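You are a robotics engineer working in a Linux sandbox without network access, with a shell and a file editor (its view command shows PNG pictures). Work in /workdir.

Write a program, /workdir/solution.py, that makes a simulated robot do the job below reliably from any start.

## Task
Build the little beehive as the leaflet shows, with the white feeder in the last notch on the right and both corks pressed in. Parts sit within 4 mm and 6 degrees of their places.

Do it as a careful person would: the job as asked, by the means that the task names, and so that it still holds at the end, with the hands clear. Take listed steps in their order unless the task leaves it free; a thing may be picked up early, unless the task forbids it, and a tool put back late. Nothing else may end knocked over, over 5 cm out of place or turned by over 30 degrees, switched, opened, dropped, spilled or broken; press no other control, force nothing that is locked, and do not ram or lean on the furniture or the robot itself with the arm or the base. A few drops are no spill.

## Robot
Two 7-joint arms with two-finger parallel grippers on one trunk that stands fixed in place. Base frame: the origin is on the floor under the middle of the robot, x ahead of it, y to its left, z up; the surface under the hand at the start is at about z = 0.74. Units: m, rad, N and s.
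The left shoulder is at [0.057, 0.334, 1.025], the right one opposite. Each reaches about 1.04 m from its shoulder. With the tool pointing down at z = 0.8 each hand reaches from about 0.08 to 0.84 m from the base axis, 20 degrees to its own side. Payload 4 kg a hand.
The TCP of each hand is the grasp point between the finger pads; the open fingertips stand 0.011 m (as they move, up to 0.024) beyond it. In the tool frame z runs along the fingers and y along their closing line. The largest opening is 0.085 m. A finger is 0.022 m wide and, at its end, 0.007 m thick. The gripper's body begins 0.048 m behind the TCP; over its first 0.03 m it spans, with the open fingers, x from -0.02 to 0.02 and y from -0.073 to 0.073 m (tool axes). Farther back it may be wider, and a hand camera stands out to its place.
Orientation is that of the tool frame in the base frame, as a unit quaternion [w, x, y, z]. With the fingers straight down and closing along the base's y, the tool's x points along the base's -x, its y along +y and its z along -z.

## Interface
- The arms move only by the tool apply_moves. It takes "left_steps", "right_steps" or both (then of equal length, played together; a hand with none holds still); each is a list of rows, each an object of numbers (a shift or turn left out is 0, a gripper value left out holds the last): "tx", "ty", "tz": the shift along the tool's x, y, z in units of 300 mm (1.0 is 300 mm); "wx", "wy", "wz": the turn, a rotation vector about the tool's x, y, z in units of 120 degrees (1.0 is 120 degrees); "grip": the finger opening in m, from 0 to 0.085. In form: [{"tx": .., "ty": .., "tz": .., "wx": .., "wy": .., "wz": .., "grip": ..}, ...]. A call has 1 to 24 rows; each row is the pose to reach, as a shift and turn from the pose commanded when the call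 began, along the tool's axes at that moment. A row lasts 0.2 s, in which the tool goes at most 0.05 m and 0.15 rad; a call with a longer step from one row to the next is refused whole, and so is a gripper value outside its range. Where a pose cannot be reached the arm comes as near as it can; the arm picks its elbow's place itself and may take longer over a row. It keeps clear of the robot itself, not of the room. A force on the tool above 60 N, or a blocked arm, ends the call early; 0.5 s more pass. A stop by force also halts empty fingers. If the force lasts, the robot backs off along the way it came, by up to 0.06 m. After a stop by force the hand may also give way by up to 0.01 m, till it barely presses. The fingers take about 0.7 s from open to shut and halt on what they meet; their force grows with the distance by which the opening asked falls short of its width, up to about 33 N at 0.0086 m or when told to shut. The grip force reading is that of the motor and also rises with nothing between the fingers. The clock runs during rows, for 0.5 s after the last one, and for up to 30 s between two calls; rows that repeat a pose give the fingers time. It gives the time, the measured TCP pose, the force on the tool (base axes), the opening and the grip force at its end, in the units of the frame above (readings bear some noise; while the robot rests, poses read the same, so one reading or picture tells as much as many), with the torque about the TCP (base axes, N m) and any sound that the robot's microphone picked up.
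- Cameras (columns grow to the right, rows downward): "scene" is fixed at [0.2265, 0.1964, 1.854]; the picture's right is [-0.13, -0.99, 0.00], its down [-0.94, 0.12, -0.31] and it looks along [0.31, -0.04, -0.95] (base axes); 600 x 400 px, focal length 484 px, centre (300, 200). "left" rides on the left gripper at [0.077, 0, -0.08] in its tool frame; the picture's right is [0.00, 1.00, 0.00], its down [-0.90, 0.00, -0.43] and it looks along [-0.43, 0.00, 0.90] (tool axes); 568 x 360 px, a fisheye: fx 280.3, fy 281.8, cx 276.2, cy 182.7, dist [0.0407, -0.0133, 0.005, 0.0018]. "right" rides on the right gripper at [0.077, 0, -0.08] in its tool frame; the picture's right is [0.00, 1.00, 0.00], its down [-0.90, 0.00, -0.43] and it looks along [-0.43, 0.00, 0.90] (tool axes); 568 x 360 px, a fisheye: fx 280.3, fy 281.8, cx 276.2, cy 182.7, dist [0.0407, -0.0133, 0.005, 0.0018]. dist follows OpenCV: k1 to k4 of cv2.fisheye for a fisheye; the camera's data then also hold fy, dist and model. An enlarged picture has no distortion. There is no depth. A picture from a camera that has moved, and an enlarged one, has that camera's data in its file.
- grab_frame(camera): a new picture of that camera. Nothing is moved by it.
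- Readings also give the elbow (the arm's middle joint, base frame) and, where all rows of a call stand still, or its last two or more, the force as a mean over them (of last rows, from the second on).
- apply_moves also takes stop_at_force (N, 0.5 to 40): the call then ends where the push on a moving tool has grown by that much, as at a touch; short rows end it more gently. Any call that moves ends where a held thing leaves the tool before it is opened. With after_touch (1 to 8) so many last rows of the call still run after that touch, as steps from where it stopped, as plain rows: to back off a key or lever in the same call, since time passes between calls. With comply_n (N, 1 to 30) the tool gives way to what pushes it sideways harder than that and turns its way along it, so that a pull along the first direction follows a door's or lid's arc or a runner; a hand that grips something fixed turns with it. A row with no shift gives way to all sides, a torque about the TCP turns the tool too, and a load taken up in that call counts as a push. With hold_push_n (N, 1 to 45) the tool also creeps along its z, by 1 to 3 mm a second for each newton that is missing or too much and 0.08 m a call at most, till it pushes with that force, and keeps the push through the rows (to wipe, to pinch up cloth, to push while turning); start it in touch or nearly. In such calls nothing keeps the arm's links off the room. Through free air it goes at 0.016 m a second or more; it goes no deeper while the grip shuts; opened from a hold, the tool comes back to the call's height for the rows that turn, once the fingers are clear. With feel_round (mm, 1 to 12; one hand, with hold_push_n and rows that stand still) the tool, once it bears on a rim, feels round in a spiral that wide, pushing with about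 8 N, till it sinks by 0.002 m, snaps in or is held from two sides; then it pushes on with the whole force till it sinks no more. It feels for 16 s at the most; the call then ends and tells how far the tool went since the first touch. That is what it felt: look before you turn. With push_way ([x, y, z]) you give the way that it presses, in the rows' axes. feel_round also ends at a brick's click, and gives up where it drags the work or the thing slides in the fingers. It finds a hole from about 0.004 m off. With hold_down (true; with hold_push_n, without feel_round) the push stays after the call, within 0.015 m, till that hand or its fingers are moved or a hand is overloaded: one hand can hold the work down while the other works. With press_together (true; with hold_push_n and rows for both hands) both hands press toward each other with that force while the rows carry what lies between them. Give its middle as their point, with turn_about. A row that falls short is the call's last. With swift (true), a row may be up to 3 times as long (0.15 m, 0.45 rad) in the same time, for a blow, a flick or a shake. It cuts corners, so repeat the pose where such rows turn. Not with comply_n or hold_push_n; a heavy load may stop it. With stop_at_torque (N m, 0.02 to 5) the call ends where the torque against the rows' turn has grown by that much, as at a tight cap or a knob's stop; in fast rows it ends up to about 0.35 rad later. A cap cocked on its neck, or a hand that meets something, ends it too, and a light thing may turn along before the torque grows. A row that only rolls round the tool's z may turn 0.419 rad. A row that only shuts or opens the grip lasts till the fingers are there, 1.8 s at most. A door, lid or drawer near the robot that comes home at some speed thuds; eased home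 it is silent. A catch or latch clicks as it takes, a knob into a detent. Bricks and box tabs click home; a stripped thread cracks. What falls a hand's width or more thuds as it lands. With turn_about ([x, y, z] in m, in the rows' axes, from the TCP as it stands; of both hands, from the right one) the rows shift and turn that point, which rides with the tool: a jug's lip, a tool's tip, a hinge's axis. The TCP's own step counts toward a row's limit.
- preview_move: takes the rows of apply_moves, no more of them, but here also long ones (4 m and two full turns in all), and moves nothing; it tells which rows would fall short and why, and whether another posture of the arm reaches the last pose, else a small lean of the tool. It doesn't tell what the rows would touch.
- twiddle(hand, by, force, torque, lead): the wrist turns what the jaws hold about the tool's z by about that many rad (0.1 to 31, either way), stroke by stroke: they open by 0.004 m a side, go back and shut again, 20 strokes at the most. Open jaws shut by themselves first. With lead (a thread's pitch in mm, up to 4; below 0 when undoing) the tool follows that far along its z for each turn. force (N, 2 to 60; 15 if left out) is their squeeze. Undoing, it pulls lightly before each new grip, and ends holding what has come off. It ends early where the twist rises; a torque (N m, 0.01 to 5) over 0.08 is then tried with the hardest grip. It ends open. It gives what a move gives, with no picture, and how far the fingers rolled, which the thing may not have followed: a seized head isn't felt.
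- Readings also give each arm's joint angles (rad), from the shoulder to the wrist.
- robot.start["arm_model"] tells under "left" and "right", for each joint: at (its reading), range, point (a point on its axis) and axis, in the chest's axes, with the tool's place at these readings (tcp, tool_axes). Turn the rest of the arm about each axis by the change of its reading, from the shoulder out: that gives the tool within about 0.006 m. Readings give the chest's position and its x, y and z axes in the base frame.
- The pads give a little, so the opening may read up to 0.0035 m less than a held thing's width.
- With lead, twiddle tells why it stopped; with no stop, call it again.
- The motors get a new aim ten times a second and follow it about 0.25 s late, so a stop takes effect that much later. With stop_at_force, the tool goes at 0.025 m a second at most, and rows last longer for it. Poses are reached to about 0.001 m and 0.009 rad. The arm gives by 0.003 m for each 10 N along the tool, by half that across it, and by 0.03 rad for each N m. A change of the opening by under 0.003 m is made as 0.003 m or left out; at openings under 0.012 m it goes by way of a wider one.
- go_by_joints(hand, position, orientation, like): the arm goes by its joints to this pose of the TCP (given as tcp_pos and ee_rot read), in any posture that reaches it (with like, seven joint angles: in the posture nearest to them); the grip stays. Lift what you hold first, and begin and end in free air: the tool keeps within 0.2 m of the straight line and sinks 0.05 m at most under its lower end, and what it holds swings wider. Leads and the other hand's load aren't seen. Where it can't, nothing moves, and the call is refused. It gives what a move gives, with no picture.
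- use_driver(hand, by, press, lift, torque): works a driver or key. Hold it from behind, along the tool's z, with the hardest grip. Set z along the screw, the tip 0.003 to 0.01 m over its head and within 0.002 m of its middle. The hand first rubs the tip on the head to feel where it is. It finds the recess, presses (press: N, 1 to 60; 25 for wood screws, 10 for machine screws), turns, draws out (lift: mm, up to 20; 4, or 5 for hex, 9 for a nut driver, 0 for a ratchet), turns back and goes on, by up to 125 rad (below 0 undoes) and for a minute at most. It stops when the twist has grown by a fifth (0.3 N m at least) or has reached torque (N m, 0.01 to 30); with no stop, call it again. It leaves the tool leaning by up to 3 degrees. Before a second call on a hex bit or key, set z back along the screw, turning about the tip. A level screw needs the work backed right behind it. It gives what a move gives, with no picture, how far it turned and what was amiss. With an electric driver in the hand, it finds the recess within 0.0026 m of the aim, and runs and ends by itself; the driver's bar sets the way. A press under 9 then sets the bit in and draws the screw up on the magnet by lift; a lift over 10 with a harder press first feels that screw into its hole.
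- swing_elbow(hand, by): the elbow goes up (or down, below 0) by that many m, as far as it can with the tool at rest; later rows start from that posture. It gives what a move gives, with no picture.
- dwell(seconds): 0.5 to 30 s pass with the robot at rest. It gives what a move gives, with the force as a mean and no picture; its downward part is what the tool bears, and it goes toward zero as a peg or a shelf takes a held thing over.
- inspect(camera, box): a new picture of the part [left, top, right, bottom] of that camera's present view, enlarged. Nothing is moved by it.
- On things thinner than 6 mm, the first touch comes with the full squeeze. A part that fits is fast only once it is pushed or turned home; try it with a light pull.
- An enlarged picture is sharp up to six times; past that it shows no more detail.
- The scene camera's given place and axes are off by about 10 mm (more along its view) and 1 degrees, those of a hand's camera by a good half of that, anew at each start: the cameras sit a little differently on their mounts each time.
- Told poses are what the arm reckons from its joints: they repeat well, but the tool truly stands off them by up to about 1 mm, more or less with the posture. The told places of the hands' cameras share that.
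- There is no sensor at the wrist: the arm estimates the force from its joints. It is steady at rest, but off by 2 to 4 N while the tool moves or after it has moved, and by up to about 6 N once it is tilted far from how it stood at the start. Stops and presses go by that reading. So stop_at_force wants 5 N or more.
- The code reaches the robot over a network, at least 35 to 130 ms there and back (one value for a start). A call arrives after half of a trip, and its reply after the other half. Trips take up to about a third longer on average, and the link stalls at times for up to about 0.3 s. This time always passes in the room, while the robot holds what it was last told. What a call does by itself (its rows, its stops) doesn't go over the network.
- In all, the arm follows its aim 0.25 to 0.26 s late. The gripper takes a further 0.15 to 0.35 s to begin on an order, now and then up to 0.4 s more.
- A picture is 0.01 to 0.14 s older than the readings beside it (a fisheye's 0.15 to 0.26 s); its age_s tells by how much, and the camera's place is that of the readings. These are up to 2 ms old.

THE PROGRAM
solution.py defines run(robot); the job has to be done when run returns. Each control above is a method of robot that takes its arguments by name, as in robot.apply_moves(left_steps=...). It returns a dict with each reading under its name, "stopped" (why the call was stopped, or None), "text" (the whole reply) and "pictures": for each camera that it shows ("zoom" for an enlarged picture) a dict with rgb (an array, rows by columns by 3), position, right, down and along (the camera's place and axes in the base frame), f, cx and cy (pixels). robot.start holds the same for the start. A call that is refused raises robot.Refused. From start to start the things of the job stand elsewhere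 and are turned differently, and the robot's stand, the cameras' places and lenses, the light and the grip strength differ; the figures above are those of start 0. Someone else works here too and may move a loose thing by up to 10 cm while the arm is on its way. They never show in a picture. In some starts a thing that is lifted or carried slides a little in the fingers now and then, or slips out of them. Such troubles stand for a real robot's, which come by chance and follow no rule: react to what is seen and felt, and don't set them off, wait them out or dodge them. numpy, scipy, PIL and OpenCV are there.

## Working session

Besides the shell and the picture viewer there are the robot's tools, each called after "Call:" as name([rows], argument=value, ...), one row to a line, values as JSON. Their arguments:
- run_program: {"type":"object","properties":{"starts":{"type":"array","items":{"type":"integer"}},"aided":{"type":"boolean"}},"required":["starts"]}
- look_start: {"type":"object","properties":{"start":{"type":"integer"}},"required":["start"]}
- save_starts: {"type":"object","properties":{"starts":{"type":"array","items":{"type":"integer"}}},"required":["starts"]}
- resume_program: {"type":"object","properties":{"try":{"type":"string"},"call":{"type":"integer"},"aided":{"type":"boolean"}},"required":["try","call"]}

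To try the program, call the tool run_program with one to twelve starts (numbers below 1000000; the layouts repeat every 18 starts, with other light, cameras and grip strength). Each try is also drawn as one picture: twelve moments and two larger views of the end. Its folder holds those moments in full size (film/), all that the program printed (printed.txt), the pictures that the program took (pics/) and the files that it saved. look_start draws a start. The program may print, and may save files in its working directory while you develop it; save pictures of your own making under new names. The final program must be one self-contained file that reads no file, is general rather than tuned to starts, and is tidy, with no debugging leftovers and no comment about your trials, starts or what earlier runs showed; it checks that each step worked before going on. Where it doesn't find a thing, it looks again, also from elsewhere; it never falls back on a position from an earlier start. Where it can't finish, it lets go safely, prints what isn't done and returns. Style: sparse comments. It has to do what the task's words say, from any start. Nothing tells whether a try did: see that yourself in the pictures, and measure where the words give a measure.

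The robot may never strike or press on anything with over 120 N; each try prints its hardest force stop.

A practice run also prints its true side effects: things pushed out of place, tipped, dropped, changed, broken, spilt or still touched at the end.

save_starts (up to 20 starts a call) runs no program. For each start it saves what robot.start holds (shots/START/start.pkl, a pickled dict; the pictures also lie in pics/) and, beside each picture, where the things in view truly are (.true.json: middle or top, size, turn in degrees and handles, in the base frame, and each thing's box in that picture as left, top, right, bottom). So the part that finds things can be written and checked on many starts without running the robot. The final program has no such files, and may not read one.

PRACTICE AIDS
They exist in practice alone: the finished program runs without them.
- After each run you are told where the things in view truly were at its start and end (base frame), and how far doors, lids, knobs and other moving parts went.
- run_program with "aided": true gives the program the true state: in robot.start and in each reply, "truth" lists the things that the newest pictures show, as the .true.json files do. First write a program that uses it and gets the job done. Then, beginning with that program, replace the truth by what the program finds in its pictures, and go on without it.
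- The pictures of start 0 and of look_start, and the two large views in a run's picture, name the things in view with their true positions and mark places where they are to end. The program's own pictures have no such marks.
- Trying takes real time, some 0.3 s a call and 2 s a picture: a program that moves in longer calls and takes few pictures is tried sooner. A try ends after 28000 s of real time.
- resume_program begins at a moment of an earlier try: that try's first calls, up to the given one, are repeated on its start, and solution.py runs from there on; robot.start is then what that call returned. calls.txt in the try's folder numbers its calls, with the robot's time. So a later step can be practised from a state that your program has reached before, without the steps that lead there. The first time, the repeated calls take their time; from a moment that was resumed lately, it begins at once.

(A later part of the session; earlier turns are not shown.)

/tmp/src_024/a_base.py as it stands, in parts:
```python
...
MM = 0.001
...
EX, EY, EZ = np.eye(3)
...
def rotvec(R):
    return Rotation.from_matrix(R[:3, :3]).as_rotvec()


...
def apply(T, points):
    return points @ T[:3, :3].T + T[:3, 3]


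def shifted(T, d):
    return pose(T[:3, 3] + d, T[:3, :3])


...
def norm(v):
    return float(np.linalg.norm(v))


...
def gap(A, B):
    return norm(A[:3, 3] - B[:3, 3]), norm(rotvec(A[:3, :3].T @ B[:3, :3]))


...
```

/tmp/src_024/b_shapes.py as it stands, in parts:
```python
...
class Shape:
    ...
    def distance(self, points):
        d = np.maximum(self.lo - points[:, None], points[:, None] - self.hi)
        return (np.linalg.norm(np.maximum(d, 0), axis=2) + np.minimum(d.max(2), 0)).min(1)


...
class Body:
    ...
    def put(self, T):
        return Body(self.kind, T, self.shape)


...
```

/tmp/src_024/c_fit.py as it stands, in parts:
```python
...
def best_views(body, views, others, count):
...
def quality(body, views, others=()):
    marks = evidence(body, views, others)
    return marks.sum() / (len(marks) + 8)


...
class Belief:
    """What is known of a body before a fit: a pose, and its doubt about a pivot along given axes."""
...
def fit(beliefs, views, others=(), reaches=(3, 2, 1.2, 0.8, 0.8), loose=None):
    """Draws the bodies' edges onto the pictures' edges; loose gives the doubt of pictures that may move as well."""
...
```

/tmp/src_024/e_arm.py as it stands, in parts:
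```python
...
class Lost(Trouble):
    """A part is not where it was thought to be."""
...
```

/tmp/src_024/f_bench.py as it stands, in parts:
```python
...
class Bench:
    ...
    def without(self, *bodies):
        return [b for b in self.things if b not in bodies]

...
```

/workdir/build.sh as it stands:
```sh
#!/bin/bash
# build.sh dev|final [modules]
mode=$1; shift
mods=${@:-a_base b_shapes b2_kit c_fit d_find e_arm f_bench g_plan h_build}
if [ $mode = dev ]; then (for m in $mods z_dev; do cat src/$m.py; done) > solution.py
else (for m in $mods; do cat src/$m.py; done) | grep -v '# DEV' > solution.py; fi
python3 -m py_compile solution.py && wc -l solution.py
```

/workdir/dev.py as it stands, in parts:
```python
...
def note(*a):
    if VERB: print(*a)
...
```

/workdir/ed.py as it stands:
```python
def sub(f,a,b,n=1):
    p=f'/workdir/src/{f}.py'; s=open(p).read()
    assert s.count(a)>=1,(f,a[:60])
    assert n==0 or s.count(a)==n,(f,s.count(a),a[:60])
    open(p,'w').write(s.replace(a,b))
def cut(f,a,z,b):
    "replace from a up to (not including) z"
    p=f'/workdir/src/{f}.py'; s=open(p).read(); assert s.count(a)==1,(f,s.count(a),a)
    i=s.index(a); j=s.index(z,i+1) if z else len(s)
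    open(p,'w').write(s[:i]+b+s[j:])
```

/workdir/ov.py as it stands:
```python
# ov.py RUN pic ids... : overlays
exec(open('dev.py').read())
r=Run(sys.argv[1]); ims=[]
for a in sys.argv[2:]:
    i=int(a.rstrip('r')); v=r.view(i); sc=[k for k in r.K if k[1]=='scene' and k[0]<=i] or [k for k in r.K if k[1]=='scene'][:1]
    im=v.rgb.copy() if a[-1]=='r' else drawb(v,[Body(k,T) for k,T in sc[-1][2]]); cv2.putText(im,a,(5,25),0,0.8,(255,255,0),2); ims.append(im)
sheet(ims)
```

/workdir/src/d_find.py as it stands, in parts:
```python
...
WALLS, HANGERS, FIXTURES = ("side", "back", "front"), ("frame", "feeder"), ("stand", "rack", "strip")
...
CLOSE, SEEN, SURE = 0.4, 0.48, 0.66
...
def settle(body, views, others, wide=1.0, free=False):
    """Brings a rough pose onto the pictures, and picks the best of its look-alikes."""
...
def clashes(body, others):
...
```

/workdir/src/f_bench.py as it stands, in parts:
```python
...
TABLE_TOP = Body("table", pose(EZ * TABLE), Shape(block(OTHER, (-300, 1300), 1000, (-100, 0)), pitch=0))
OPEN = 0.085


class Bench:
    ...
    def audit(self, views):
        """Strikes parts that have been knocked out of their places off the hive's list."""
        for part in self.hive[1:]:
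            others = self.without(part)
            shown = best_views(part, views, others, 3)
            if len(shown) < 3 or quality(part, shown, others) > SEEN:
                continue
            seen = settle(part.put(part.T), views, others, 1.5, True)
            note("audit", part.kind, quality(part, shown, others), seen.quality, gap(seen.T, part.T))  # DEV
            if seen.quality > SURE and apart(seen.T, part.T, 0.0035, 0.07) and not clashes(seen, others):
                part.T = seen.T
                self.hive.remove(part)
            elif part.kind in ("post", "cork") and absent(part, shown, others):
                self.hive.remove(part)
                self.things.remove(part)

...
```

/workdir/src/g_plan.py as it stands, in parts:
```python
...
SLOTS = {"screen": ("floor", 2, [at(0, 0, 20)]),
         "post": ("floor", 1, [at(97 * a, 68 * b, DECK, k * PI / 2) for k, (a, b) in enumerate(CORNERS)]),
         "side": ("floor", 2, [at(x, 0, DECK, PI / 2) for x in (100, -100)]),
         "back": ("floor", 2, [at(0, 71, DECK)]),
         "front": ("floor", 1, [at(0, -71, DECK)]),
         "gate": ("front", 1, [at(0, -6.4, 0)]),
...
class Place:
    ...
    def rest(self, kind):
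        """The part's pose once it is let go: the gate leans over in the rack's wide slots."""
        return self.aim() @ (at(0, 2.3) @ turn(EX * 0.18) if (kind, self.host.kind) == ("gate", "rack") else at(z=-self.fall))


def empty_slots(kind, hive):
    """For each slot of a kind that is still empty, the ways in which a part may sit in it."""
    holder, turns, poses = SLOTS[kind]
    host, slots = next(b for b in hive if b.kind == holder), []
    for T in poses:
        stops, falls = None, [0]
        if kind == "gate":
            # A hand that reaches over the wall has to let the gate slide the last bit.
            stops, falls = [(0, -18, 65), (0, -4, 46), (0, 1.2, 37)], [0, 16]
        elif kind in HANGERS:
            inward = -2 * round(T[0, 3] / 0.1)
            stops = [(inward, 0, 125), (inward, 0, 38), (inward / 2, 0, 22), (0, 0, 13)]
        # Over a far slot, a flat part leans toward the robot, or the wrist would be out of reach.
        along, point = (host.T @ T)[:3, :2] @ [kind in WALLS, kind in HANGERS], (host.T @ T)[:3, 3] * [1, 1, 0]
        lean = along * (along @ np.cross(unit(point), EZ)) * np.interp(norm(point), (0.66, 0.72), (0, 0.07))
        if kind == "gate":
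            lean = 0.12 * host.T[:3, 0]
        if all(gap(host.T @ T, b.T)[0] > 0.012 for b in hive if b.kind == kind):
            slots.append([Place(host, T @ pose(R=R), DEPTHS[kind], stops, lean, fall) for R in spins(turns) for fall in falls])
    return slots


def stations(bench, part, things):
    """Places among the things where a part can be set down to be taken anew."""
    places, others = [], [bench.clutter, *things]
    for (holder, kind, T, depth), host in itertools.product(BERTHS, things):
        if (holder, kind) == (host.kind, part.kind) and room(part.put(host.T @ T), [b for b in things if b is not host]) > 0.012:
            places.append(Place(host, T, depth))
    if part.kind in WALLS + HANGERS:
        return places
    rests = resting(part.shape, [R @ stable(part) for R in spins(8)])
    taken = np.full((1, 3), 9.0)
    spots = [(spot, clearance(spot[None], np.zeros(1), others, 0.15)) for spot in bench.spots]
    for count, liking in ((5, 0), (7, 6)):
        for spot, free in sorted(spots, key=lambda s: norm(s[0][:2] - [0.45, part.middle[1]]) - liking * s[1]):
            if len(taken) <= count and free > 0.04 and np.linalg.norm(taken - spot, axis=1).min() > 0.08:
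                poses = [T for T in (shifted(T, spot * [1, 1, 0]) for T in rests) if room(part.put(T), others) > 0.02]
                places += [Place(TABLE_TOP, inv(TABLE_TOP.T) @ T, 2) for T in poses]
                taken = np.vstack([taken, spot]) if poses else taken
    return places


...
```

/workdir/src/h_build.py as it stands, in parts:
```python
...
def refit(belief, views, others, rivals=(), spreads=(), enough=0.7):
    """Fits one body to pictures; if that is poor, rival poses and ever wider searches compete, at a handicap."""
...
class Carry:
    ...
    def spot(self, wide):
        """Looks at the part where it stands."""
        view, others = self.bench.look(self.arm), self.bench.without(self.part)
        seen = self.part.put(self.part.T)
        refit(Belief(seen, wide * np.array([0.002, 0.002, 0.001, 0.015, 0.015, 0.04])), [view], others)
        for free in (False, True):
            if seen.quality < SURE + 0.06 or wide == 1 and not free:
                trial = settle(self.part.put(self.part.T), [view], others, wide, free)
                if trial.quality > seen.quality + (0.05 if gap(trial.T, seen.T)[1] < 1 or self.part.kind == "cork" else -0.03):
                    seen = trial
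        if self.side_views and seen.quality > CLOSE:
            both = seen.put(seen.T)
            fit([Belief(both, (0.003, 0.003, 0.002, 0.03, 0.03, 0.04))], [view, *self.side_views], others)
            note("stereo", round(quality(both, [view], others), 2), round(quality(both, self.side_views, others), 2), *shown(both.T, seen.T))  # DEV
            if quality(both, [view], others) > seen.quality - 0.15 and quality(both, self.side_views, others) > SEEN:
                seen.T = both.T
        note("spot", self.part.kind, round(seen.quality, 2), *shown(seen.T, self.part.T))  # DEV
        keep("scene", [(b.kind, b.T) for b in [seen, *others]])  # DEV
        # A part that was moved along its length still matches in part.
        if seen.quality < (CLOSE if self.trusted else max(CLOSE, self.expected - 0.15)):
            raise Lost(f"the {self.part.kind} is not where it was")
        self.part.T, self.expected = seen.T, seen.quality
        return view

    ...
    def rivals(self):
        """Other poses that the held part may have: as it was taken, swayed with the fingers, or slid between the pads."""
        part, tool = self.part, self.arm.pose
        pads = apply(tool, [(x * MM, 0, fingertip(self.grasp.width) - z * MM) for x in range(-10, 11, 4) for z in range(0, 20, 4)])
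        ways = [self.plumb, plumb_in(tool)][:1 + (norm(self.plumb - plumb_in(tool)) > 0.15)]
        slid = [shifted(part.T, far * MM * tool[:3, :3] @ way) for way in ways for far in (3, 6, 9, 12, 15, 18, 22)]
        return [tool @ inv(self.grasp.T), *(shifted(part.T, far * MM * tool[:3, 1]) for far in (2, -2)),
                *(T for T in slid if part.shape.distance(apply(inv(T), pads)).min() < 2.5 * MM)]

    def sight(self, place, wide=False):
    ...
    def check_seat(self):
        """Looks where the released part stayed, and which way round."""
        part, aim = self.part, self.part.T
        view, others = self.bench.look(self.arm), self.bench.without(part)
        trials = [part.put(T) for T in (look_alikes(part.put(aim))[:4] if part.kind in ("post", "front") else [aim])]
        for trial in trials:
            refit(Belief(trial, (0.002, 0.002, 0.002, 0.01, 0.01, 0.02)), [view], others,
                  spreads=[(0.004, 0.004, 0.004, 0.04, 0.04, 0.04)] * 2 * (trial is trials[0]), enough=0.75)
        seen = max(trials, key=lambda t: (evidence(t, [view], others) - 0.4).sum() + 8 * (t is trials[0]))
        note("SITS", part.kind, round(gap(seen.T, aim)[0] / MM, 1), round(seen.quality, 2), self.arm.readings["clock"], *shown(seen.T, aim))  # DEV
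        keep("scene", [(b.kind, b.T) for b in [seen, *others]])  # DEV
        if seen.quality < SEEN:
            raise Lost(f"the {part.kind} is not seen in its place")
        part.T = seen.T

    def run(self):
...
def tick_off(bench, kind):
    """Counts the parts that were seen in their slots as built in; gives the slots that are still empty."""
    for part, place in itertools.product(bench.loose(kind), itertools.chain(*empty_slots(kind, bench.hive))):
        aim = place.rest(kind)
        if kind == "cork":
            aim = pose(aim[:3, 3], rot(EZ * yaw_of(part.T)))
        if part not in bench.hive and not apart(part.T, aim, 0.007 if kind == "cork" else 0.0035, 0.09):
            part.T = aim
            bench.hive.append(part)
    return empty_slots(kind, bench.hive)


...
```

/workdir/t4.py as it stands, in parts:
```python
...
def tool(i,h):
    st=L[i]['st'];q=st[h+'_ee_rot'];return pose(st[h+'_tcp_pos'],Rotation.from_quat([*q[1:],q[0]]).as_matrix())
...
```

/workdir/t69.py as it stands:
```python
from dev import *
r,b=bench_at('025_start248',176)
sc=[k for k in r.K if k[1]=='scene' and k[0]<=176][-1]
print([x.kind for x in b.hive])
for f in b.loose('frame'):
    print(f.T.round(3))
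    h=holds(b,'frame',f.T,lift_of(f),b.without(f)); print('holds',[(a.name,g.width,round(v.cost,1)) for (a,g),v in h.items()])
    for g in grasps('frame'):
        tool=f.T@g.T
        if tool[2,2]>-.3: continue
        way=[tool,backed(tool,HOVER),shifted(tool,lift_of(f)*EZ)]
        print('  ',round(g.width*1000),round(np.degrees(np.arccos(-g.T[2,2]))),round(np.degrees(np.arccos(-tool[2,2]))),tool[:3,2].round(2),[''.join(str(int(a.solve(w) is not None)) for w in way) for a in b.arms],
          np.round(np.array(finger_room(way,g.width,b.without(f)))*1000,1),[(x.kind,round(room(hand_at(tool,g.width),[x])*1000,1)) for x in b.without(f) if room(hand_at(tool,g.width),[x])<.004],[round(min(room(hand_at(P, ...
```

```bash
cd /workdir; cat src/e_arm.py; cp -r src /tmp/src_025
```

```text
# ---------------------------------------------------------------- the arms

ZOOM = [101, 75, 451, 275]
LENS = np.array([0.077, 0, -0.08])
TOUCH = 7.0
BYWAYS = ((0, 0, 0), (0, -0.3, 0.15), (0.35, -0.1, 0), (0, 0, -0.35), (0, -0.5, 0.2), (-0.35, -0.1, 0), (0.6, -0.2, -0.2))


class Trouble(Exception):
    """A step did not work as planned."""


class Blocked(Trouble):
    """The arm has no way to a pose."""


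class Lost(Trouble):
    """A part is not where it was thought to be."""


class Slipped(Lost):
    """A part has left the fingers."""


def clearance(points, slack, bodies, far=0.06):
    """The least distance from the points, each less its slack, to the bodies."""
    middle = points.mean(0)
    spread = np.linalg.norm(points - middle, axis=1).max() + slack.max()
    for body in bodies:
        if norm(body.middle - middle) < spread + body.shape.radius + far:
            local = apply(inv(body.T), points)
            near = (np.abs(local - body.shape.middle) < body.shape.half + max(far, 0) + slack[:, None]).all(1)
            if near.any():
                far = min(far, (body.shape.distance(local[near]) - slack[near]).min())
    return far


def room(body, bodies, far=0.06):
    return clearance(apply(body.T, body.shape.skin), body.shape.slack, bodies, far)


def backed(T, far):
    return shifted(T, -far * T[:3, 2])


def between(A, B, share):
    return pose(A[:3, 3] + share * (B[:3, 3] - A[:3, 3]), A[:3, :3] @ rot(share * rotvec(inv(A) @ B)))


def limb(a, b):
    return Body("arm", along_line(a, b), Shape(block(OTHER, 52, 52, (-50, norm(b - a) / MM + 50)), pitch=0))


class Arm:
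    def __init__(self, robot, readings, name):
        self.robot, self.readings, self.name = robot, readings, name
        self.side, self.camera = 1 if name == "left" else -1, Camera()
        model = readings["arm_model"][name]
        chest = pose(readings["chest position"], np.array(readings["chest axes"]).T)
        self.limits, self.zero = np.array(model["range"]), np.array(model["at"])
        self.points = apply(chest, np.array(model["point"]))
        self.axes = unit(np.array(model["axis"]) @ chest[:3, :3].T)
        self.tool = chest @ pose(model["tcp"], rot(rotvec(np.array(model["tool_axes"]).T)))
        self.upright, points, axes = self.forward(np.zeros(7))
        self.signs = np.sign(axes.sum(1))
        self.shoulder = np.r_[points[0, :2], points[1, 2]]
        self.offset = self.upright[1, 3] - self.shoulder[1]
        self.lengths = np.diff([points[1, 2], points[3, 2], points[5, 2], self.upright[2, 3]])
        self.column = limb(self.shoulder - 0.3 * EZ, self.shoulder)
        self.commanded, self.heard = self.pose, ""

    @property
    def pose(self):
        w, *xyz = self.readings[f"{self.name}_ee_rot"]
        return pose(self.readings[f"{self.name}_tcp_pos"], Rotation.from_quat([*xyz, w]).as_matrix())

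    @property
    def joints(self):
        return np.array(self.readings[f"{self.name}_joint angles"])

    @property
    def opening(self):
        return self.readings[f"{self.name}_opening"]

    @property
    def force(self):
        return np.array(self.readings[f"{self.name}_contact_force"])

    def forward(self, q):
        T, points, axes = np.eye(4), [], []
        for point, axis, angle in zip(self.points, self.axes, q - self.zero):
            points.append(apply(T, point))
            axes.append(T[:3, :3] @ axis)
            R = rot(axis * angle)
            T = T @ pose(point - R @ point, R)
        return T @ self.tool, np.array(points), np.array(axes)

    def solve(self, T, joints=7):
        """The joint angles for a tool pose with the elbow up, or None if one of the first so many is out of range."""
        upper, fore, hand = self.lengths
        x, y, z = T[:3, 3] - hand * T[:3, 2] - self.shoulder
        out = np.sqrt(max(x * x + y * y - self.offset ** 2, 0))
        bend = np.arccos(np.clip((out * out + z * z - upper ** 2 - fore ** 2) / (2 * upper * fore), -1, 1))
        if out < 0.1 or not 0.3 < bend < self.limits[3, 1] - 0.06:
            return None
        heading = np.arctan2(y, x) - np.arctan2(self.offset, out)
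        lean = np.arctan2(out, z) - np.arctan2(fore * np.sin(bend), upper + fore * np.cos(bend))
        M = rot(-EY * (lean + bend)) @ rot(-EZ * heading) @ T[:3, :3] @ self.upright[:3, :3].T
        sign = -1 if M[0, 2] < -0.7 * abs(M[1, 2]) else 1
        q = self.signs * [heading, lean, 0, bend, np.arctan2(sign * M[1, 2], sign * M[0, 2]),
                          sign * np.arccos(np.clip(M[2, 2], -1, 1)), np.arctan2(sign * M[2, 1], -sign * M[2, 0])]
        return q if ((q > self.limits[:, 0] + 0.06) & (q < self.limits[:, 1] - 0.06))[:joints].all() else None

    def facing(self, point, tilt):
        """The tool's axes with the fingers down, leaning away from the shoulder toward a point."""
        return rot(EZ * np.arctan2(*(point - self.shoulder)[1::-1])) @ rot(EX * PI) @ rot(EY * tilt)

    def bodies(self, q):
        T, points, _ = self.forward(q)
        return [limb(points[1], points[3]), limb(points[3], points[5]), hand_at(T, 0.085)]

    @property
    def rest(self):
        return np.array([1.25 * self.side * self.signs[0], 0, 0, 1.7, 0, 1.44, np.clip(self.joints[6], -1.6, 1.6)])

    def call(self, control, goal=None, **arguments):
        reply = getattr(self.robot, control)(**arguments)
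        self.readings.update(reply)
        self.heard = str(reply.get("heard", ""))
        trace(self, control, arguments, reply)  # DEV
        if goal is not None:
            # The measured pose scatters round the commanded one, from which the next rows count.
            reached = not reply["stopped"] and not apart(goal, self.pose, 0.002 + 0.0005 * max(norm(self.force), 2), 0.03)
            self.commanded = between(goal, self.pose, 0.3 * (norm(self.force) < 6) if reached else 1)
        if "left the tool" in (reply.get("stopped") or ""):
            raise Slipped("a part slipped out")
        return reply

    def move(self, *poses, pace=0.045, **options):
        """Goes straight from pose to pose; tells whether nothing stopped it."""
        way = [self.commanded]
        for T in poses:
            start, (far, angle) = way[-1], gap(way[-1], T)
            if far > 0.6:
                raise Trouble("too far for a straight move")
            count = int(max(far / pace, angle / 0.13)) + 1
            way += [between(start, T, (k + 1) / count) for k in range(count)]
        for leg in (way[k:k + 24] for k in range(1, len(way), 24)):
            rows = [dict(zip(("tx", "ty", "tz", "wx", "wy", "wz"), np.r_[D[:3, 3] / 0.3, rotvec(D) * 1.5 / PI].tolist()))
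                    for D in inv(self.commanded) @ leg]
            if self.call("apply_moves", leg[-1], **{f"{self.name}_steps": rows}, **options)["stopped"]:
                return False
        return True

    def feel(self, *poses, pace=0.005, force=TOUCH):
        return self.move(*poses, pace=pace, stop_at_force=force)

    def grip(self, opening):
        self.call("apply_moves", **{f"{self.name}_steps": [{"grip": float(np.clip(opening, 0, 0.085))}]})

    def swing(self, goal):
        start = self.joints
        legs = int(np.max(np.abs(goal - start) / [1.0, 1.2, 1.2, 1.5, 1.3, 1.3, 7])) + 1
        for k in range(legs):
            way = [start + (goal - start) * (k + share) / legs for share in np.linspace(0.1, 1, 10)]
            T = self.forward(way[-1])[0]
            *xyz, w = Rotation.from_matrix(T[:3, :3]).as_quat().tolist()
            try:
                free = not self.call("go_by_joints", T, hand=self.name, position=T[:3, 3].tolist(),
                                     orientation=[w, *xyz], like=way[-1].tolist())["stopped"]
            except self.robot.Refused:
                note("REFUSED", way[-1])  # DEV
                free = self.move(*(self.forward(q)[0] for q in way))
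            if not free:
                raise Trouble("the arm was stopped on its way")

    def travel(self, goal, obstacles, load=None):
        """Goes up, over and down to a pose; load is the held body, posed in the tool's frame."""
        carried = [b for b in (hand_at(np.eye(4), self.opening), load) if b]

        def free(T):
            return min(room(b.put(T @ b.T), obstacles) for b in carried)

        def height(T):
            return max(0.025, min(b.put(T @ b.T).bottom for b in carried) - TABLE - 0.11)

        def exits(T, q, joints):
            inward, least = unit((self.shoulder - T[:3, 3]) * [1, 1, 0]), min(free(T) - 0.004, 0.015)
            found, low = [(0, T, q)], self.solve(T, 0)
            for rise in (0.035, 0.07, 0.11, 0.16, 0.22):
                for pull, lean in ((0, 0), (0.03, 0), (0, 0.12), (0.06, 0), (0, 0.25), (0.1, 0), (0.06, 0.25), (0.15, 0)):
                    up = nudged(T, np.r_[rise * EZ + pull * inward, lean * np.cross(EZ, inward)], T[:3, 3])
                    high = self.solve(up, joints)
                    if high is not None and all(free(between(T, up, s)) > least for s in (0.2, 0.4, 0.7, 1)):
                        step = high[:4] - (q if low is None else low)[:4]
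                        near = q + np.r_[step, 0, -(step[1] + step[3] + lean) * np.cos(q[4]), 0]
                        found.append((rise + pull + 0.3 * lean, up, high if joints == 7 else near))
                        break
            return found

        def swept(way, bar):
            least = 1
            for a, b in zip(way, way[1:]):
                for q in np.linspace(a, b, int(np.abs((b - a) * [20, 20, 10, 12, 8, 10, 4]).max()) + 2):
                    T = self.forward(q)[0]
                    least = min(least, height(T), free(T), q[3] - 0.2)
                    if least <= bar:
                        return least
            return least
        start, end, best = self.pose, self.solve(goal), (0.012, None, None)
        if end is None:
            raise Blocked("out of reach")
        far, angle = gap(start, goal)
        if far < 0.15 and angle < 0.5 and np.abs(end - self.joints).max() < 1:
            if all(free(between(start, goal, s)) > 0.015 for s in np.linspace(0.1, 0.9, 7)):
                best = (1, start, [])
        routes = [] if best[0] == 1 else itertools.product(exits(start, self.joints, 4), exits(goal, end, 7))
        routes = sorted(routes, key=lambda route: route[0][0] + route[1][0])
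        for (heading, lean, bend), ((_, up, a), (_, _, b)) in itertools.product(BYWAYS, routes):
            aside = np.array([heading * self.side * self.signs[0], lean, 0, bend, 0, 0, 0])
            if best[0] > (0.025 if aside.any() else 0.05):
                break
            way = [a + share * (b - a) + aside for share in (0.15, 0.85) if aside.any()] + [b]
            best = max(best, (swept([a, *way], best[0]), up, way), key=lambda option: option[0])
        _, up, way = best
        if way is None:
            raise Blocked("no free way for the arm")
        if gap(start, up)[0] > MM and not self.move(up):
            raise Trouble("the arm was stopped on its way")
        for q in way:
            self.swing(q)
        if apart(self.pose, goal, 0.003, 0.02) and not self.move(goal):
            raise Trouble("the arm was stopped on its way")

    def look(self, blinds=()):
        time.sleep(0.3)
        picture = self.call("inspect", camera=self.name, box=ZOOM)["pictures"]["zoom"]
        return View(picture, self.camera, [hand_at(self.pose, self.opening, False), *blinds])
```

```bash
cd /workdir; cat > e9.py <<'EOF'
from ed import *
sub('f_bench','''OPEN = 0.085

''','''OPEN, SEATED = 0.085, (0.002, 0.002, 0.002, 0.01, 0.01, 0.02)


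def sits(part, seat, times=1):
    """Whether a part is in a seat, allowing for a cork's roundness and for a wall's ends, which the grooves hide."""
    D = inv(seat) @ part.T
    slack = 7 if part.kind == "cork" else (9, 3.5, 3.5) if part.kind in WALLS else 3.5
    angle = norm(D[:3, 2] - EZ) if part.kind == "cork" else norm(rotvec(D))
    return max(norm(D[:3, 3] / MM / slack), angle / 0.08) < times

''')
cut('f_bench','''            others = self.without(part)
            shown = best_views''','''                part.T = seen.T
                self.hive.remove''','''            others, seen = self.without(part), part.put(part.T)
            shown = best_views(part, views, others, 3)
            fit([Belief(seen, SEATED)], shown, others, (2.5, 1.5, 1.2))
            if len(shown) < 3 or quality(seen if sits(seen, part.T) else part, shown, others) > SEEN:
                continue
            seen = settle(part.put(part.T), views, others, 1.5, True)
            note("audit", part.kind, quality(part, shown, others), seen.quality, gap(seen.T, part.T))  # DEV
            if seen.quality > SURE and not sits(seen, part.T) and not clashes(seen, others):
''')
cut('h_build','''        aim = place.rest(kind)
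        if kind == "cork":''','''            bench.hive.append(part)''','''        if part not in bench.hive and sits(part, place.rest(kind)):
            part.T = place.rest(kind)
''')
sub('h_build','''        if self.side_views and seen.quality > CLOSE:
''','''        for seat in seats_near(self.part, self.bench.hive):
            trial = self.part.put(seat)
            refit(Belief(trial, SEATED), [view], others)
            if trial.quality > seen.quality - 0.08:
                seen = trial
        if self.side_views and seen.quality > CLOSE:
''')
sub('g_plan','''def stations(bench''','''def seats_near(part, hive):
    slots = empty_slots(part.kind, hive) if part.kind in SLOTS else []
    return [place.rest(part.kind) for slot in slots for place in slot if sits(part, place.rest(part.kind), 4)][:1]


def stations(bench''')
sub('g_plan','''    host, slots = next(b for b in hive if b.kind == holder), []
    for T in poses:
''','''    slots = []
    for host, T in itertools.product([b for b in hive if b.kind == holder], poses):
''')
cut('h_build','''        for trial in trials:
            refit(Belief(trial, (0.002''','''        seen = max(trials, key=lambda t: (evid''','''        for trial in trials:
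            refit(Belief(trial, SEATED), [view], others, enough=enough,
                  spreads=[(0.004, 0.004, 0.004, 0.04, 0.04, 0.04)] * 2 * (trial is trials[0]))
''')
sub('h_build','''        part, aim = self.part, self.part.T
''','''        part, aim = self.part, self.part.T
        enough = {"cork": CLOSE, "post": 0.55, "gate": 0.6}.get(part.kind, 0.74)
''')
sub('h_build','''        if seen.quality < SEEN:
            raise Lost(f"the {part.kind} is not seen''','''        if seen.quality < min(SEEN, enough):
            raise Lost(f"the {part.kind} is not seen''')
sub('h_build','''        return [tool @ inv(self.grasp.T), *(shifted(part.T, far * MM * tool[:3, 1]) for far in (2, -2)),
                *(T for T in slid if part.shape.distance(apply(inv(T), pads)).min() < 2.5 * MM)]
''','''        aside = [shifted(part.T, s * MM * tool[:3, :3] @ step) for step in (2 * EY, 3 * EX, 6 * EX) for s in (1, -1)]
        return [tool @ inv(self.grasp.T), *aside, *(T for T in slid if part.shape.distance(apply(inv(T), pads)).min() < 2.5 * MM)]
''')
EOF
python3 e9.py; ./build.sh dev
(timeout 550 python3 -u t66.py 025_start245 025_start236 025_start242 > /tmp/a.txt 2>&1 &) ; timeout 550 python3 -u t66.py 025_start249 025_start250 025_start248; cat /tmp/a.txt
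```

```text
2328 solution.py
025_start249 mean dq -0.001 145
025_start250 146 gate old 0.51 new 0.69 [-3.5  0.2  2.1] 0.4 from nominal [-2.8  0.6  1.6]
025_start250 147 gate old 0.59 new 0.72 [-2.1  0.1  2.8] 0.8 from nominal [-2.9  0.3  1.6]
025_start250 148 gate old 0.57 new 0.62 [-2.4  0.1  3. ] 0.5 from nominal [-2.8  0.2  2.2]
025_start250 149 gate old 0.65 new 0.66 [-2.6  0.2  2.9] 0.3 from nominal [-2.9 -0.4  2.4]
025_start250 150 gate old 0.53 new 0.6 [-2.6  0.1  2.8] 0.4 from nominal [-2.9  0.5  2.1]
025_start250 151 gate old 0.57 new 0.66 [-2.   0.1  2.7] 0.9 from nominal [-3.   0.1  2.1]
025_start250 mean dq 0.004 132
025_start248 171 frame old 0.8 new 0.73 [-0.4 -0.   0.2] 0.1 from nominal [ 0.4 -0.7  7.5]
025_start248 mean dq -0.0 98
025_start245 185 side old 0.46 new 0.85 [-3.7  0.1 -0.5] 0.1 from nominal [-3.5  0.9 -0.5]
025_start245 186 side old 0.48 new 0.88 [-4.3 -0.1 -0.3] 0.1 from nominal [-3.9  0.4 -0.5]
025_start245 187 side old 0.52 new 0.89 [-4.8  0.  -0.6] 0.1 from nominal [-4.2  0.8 -0.8]
025_start245 188 side old 0.47 new 0.89 [-4.5 -0.1 -0.4] 0.1 from nominal [-4.1  0.8 -0.4]
025_start245 189 side old 0.46 new 0.88 [-4.6 -0.1 -0.5] 0.1 from nominal [-4.1  0.2 -0.6]
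025_start245 190 side old 0.49 new 0.65 [-3.9 -0.1 -0. ] 0.2 from nominal [-3.6  0.5  0.8]
025_start245 191 side old 0.66 new 0.54 [-3.9 -0.1 -0.2] 0.2 from nominal [-3.5  1.   9.5]
025_start245 192 side old 0.58 new 0.44 [-4.5 -0.1 -0.3] 0.2 from nominal [-3.4  0.6  9.5]
025_start245 193 side old 0.54 new 0.45 [-4.5 -0.  -0.3] 0.2 from nominal [-3.4  0.4  9.6]
025_start245 194 side old 0.54 new 0.45 [-4.7 -0.  -0.5] 0.2 from nominal [-3.4  0.6  9.6]
025_start245 195 side old 0.59 new 0.45 [-4.9 -0.  -0.6] 0.3 from nominal [-3.4  0.6  9.8]
025_start245 196 side old 0.59 new 0.45 [-4.9 -0.  -0.5] 0.3 from nominal [-3.4  0.4  9.6]
025_start245 197 side old 0.55 new 0.47 [-4.2 -0.1 -0.1] 0.2 from nominal [-3.2  0.3  9.7]
025_start245 198 side old 0.56 new 0.5 [-4.5 -0.1 -0.4] 0.2 from nominal [-3.4  0.9  9.2]
Traceback (most recent call last):
  File "/workdir/t66.py", line 17, in <module>
    g=min((g for g in grasps(kind) if abs(g.width-width)<1e-5),key=lambda g:(lambda d:d[0]+.1*d[1])(gap(backed(S[pic-1][2][0][1]@g.T,.04),r.meta[pic-1][3])))
  File "/workdir/t66.py", line 17, in <lambda>
    g=min((g for g in grasps(kind) if abs(g.width-width)<1e-5),key=lambda g:(lambda d:d[0]+.1*d[1])(gap(backed(S[pic-1][2][0][1]@g.T,.04),r.meta[pic-1][3])))
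                                                                                                               ~^^^^^^^
KeyError: 199
```

```bash
cd /workdir; (timeout 550 python3 -u t66.py 025_start236 025_start242 025_start239 > /tmp/a.txt 2>&1 &) ; timeout 200 python3 -u t69.py | cut -c1-170; timeout 100 python3 ov.py 025_start248 172 173 174 175; sleep 45; cat /tmp/a.txt
```

```text
['floor', 'screen', 'post', 'post', 'post', 'post', 'side', 'side', 'back', 'front', 'gate', 'frame', 'frame', 'frame']
[[-0.02  1.    0.    0.36]
 [-1.   -0.02 -0.   -0.16]
 [-0.   -0.    1.    0.84]
 [ 0.    0.    0.    1.  ]]
holds [('right', 0.022, 6.9), ('right', 0.022, 7.2)]
   12 30 30 [-0.5   0.01 -0.87] ['100', '111'] [0 0] [('frame', -3.1)] [60, 60]
   12 30 30 [-0.5   0.01 -0.87] ['100', '111'] [0 0] [('frame', -3.1)] [60, 60]
   12 15 15 [-0.26  0.01 -0.97] ['111', '111'] [0 0] [('frame', -5.8)] [60, 60]
   12 15 15 [-0.26  0.01 -0.97] ['111', '111'] [0 0] [('frame', -5.8)] [60, 60]
   12 0 0 [-0.  0. -1.] ['111', '111'] [0 0] [('frame', -3.9)] [60, 60]
   12 0 0 [-0.  0. -1.] ['111', '111'] [0 0] [('frame', -3.9)] [60, 60]
   12 15 15 [ 0.26 -0.   -0.97] ['111', '111'] [0 0] [('frame', -4.3)] [60, 60]
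   12 15 15 [ 0.26 -0.   -0.97] ['111', '111'] [0 0] [('frame', -4.3)] [60, 60]
   12 30 30 [ 0.5  -0.01 -0.87] ['111', '011'] [0 0] [('frame', -4.4)] [60, 60]
   12 30 30 [ 0.5  -0.01 -0.87] ['111', '011'] [0 0] [('frame', -4.4)] [60, 60]
   12 60 60 [-0.87  0.02 -0.5 ] ['000', '100'] [0 0] [('frame', -2.4)] [60, 60]
   12 60 60 [-0.87  0.02 -0.5 ] ['000', '100'] [0 0] [('frame', -2.4)] [60, 60]
   12 45 45 [-0.71  0.01 -0.71] ['000', '111'] [0 0] [('frame', -2.4)] [60, 60]
   12 45 45 [-0.71  0.01 -0.71] ['000', '111'] [0 0] [('frame', -2.4)] [60, 60]
   12 45 45 [ 0.71 -0.01 -0.71] ['111', '000'] [0 0] [('frame', -4.3)] [60, 60]
   12 45 45 [ 0.71 -0.01 -0.71] ['111', '000'] [0 0] [('frame', -4.3)] [60, 60]
   12 60 60 [ 0.87 -0.01 -0.5 ] ['111', '000'] [0 0] [('frame', -3.7)] [60, 60]
   12 60 60 [ 0.87 -0.01 -0.5 ] ['111', '000'] [0 0] [('frame', -3.7)] [60, 60]
   32 30 30 [-0.01 -0.5  -0.87] ['111', '111'] [0 0] [('frame', -1.9)] [60, 60]
   32 30 30 [-0.01 -0.5  -0.87] ['111', '111'] [0 0] [('frame', -1.9)] [60, 60]
   32 15 15 [-0.01 -0.26 -0.97] ['111', '111'] [0 0] [('frame', -1.6)] [60, 60]
   32 15 15 [-0.01 -0.26 -0.97] ['111', '111'] [0 0] [('frame', -1.6)] [60, 60]
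   32 0 0 [-0.  0. -1.] ['111', '111'] [0 0] [('frame', -2.1)] [60, 60]
   32 0 0 [-0.  0. -1.] ['111', '111'] [0 0] [('frame', -2.1)] [60, 60]
   32 15 15 [ 0.    0.26 -0.97] ['111', '111'] [0 0] [('frame', -2.0)] [60, 60]
   32 15 15 [ 0.    0.26 -0.97] ['111', '111'] [0 0] [('frame', -2.0)] [60, 60]
   32 30 30 [ 0.01  0.5  -0.87] ['000', '111'] [0 0] [('frame', -2.1)] [60, 60]
   32 30 30 [ 0.01  0.5  -0.87] ['000', '111'] [0 0] [('frame', -2.1)] [60, 60]
   32 60 60 [-0.02 -0.87 -0.5 ] ['111', '111'] [0 0] [('frame', -3.5)] [60, 60]
   32 60 60 [-0.02 -0.87 -0.5 ] ['111', '111'] [0 0] [('frame', -3.5)] [60, 60]
   32 45 45 [-0.01 -0.71 -0.71] ['111', '111'] [0 0] [('frame', -3.7)] [60, 60]
   32 45 45 [-0.01 -0.71 -0.71] ['111', '111'] [0 0] [('frame', -3.7)] [60, 60]
   32 45 45 [ 0.01  0.71 -0.71] ['000', '111'] [0 0] [('frame', -1.6)] [60, 60]
   32 45 45 [ 0.01  0.71 -0.71] ['000', '111'] [0 0] [('frame', -1.6)] [60, 60]
   32 60 60 [ 0.01  0.87 -0.5 ] ['000', '011'] [0 0] [('feeder', -0.7), ('frame', -0.4)] [60, 60]
   32 60 60 [ 0.01  0.87 -0.5 ] ['000', '111'] [0 0] [('feeder', -5.5), ('frame', -0.4)] [60, 60]
   22 25 25 [-0.42  0.01 -0.91] ['100', '111'] [ 0.5 32. ] [('stand', 0.5)] [60, 60]
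   22 25 25 [-0.42  0.01 -0.91] ['100', '111'] [ 0.5 32. ] [('stand', 0.5)] [60, 60]
   22 45 45 [-0.71  0.01 -0.71] ['000', '101'] [0 0] [('stand', -1.6)] [60, 60]
   22 45 45 [-0.71  0.01 -0.71] ['000', '101'] [0 0] [('stand', -1.6)] [60, 60]
   22 65 65 [-0.91  0.02 -0.42] ['000', '000'] [0 0] [('roof', 1.1), ('stand', -3.9)] [60, 60]
   22 65 65 [-0.91  0.02 -0.42] ['000', '000'] [0 0] [('stand', -3.9)] [60, 60]
   22 25 25 [ 0.42 -0.01 -0.91] ['111', '001'] [0 0] [('stand', 1.6), ('frame', -4.3)] [60, 60]
   22 25 25 [ 0.42 -0.01 -0.91] ['111', '001'] [0 0] [('stand', 1.6), ('frame', -4.3)] [60, 60]
   22 45 45 [ 0.71 -0.01 -0.71] ['111', '000'] [0 0] [('stand', -0.5), ('frame', -4.6)] [57, 57]
   22 45 45 [ 0.71 -0.01 -0.71] ['111', '000'] [0 0] [('stand', -0.5), ('frame', -4.6)] [57, 57]
   22 65 65 [ 0.91 -0.02 -0.42] ['111', '000'] [0 0] [('stand', -3.4), ('frame', -2.3)] [44, 44]
   22 65 65 [ 0.91 -0.02 -0.42] ['111', '000'] [0 0] [('stand', -3.4), ('frame', -2.3)] [44, 44]
[[ 0.23  0.44 -0.86  0.32]
 [-0.92 -0.2  -0.35 -0.14]
 [-0.32  0.88  0.36  0.82]
 [ 0.    0.    0.    1.  ]]
holds []
   12 30 41 [ 0.53  0.4  -0.75] ['111', '000'] [0 0] [('stand', -4.0), ('frame', -3.8)] [-55, -30]
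   12 30 41 [ 0.53  0.4  -0.75] ['111', '000'] [0 0] [('stand', -4.0), ('frame', -3.8)] [-55, -30]
   12 15 55 [ 0.72  0.39 -0.58] ['111', '000'] [0 0] [('stand', -6.5), ('frame', -4.6)] [-57, -55]
   12 15 55 [ 0.72  0.39 -0.58] ['111', '000'] [0 0] [('stand', -6.5), ('frame', -4.6)] [-57, -55]
   12 0 69 [ 0.87  0.35 -0.36] ['111', '000'] [0 0] [('stand', -7.0), ('frame', -5.0)] [-45, -45]
   12 0 69 [ 0.87  0.35 -0.36] ['111', '000'] [0 0] [('stand', -7.0), ('frame', -5.0)] [-45, -45]
   12 60 20 [ 0.05  0.34 -0.94] ['111', '111'] [0 0] [('stand', 1.5), ('frame', -3.9)] [60, 60]
   12 60 20 [ 0.05  0.34 -0.94] ['111', '111'] [0 0] [('stand', 1.5), ('frame', -3.9)] [60, 60]
   12 45 29 [ 0.3   0.38 -0.87] ['111', '001'] [0 0] [('stand', 0.8), ('frame', -4.4)] [-3, 49]
   12 45 29 [ 0.3   0.38 -0.87] ['111', '001'] [0 0] [('stand', 0.8), ('frame', -4.4)] [-3, 38]
   32 30 62 [ 0.87 -0.16 -0.47] ['111', '010'] [0 0] [('stand', -4.7), ('frame', -1.3)] [60, 60]
   32 30 62 [ 0.87 -0.16 -0.47] ['111', '010'] [0 0] [('stand', -4.7), ('frame', -1.3)] [60, 60]
   32 15 64 [ 0.9   0.1  -0.43] ['111', '000'] [0 0] [('stand', -5.0), ('frame', -1.7)] [34, 34]
   32 15 64 [ 0.9   0.1  -0.43] ['111', '000'] [0 0] [('stand', -5.0), ('frame', -1.7)] [11, 11]
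   32 0 69 [ 0.87  0.35 -0.36] ['111', '000'] [0 0] [('stand', -5.0), ('frame', -2.2)] [-44, -44]
   32 0 69 [ 0.87  0.35 -0.36] ['111', '000'] [0 0] [('stand', -5.0), ('frame', -2.2)] [-44, -44]
   32 60 63 [ 0.63 -0.62 -0.46] ['101', '111'] [0 0] [('stand', -6.6), ('frame', 0.8)] [60, 60]
   32 60 63 [ 0.63 -0.62 -0.46] ['101', '111'] [0 0] [('stand', -6.6), ('frame', 0.8)] [60, 60]
   32 45 61 [ 0.78 -0.4  -0.48] ['111', '111'] [0 0] [('stand', -4.8), ('frame', -0.0)] [60, 60]
   32 45 61 [ 0.78 -0.4  -0.48] ['111', '111'] [0 0] [('stand', -4.8), ('frame', -0.0)] [60, 60]
   22 25 46 [ 0.6  0.4 -0.7] ['111', '000'] [0 0] [('frame', -3.1)] [-55, -11]
   22 25 46 [ 0.6  0.4 -0.7] ['111', '000'] [0 0] [('frame', -3.1)] [-55, -11]
   22 45 29 [ 0.3   0.38 -0.87] ['111', '011'] [0 0] [('frame', -2.2)] [39, 60]
   22 45 29 [ 0.3   0.38 -0.87] ['111', '011'] [0 0] [('frame', -2.2)] [39, 60]
   22 65 19 [-0.04  0.32 -0.95] ['101', '111'] [ 0.1 46. ] [('frame', 0.1)] [60, 60]
   22 65 19 [-0.04  0.32 -0.95] ['101', '111'] [ 0.1 46. ] [('frame', 0.1)] [60, 60]
025_start236 103 side old 0.8 new 0.76 [-0. -0.  0.] 0.0 from nominal [ 0.   0.3 -0.2]
025_start236 mean dq -0.001 148
```

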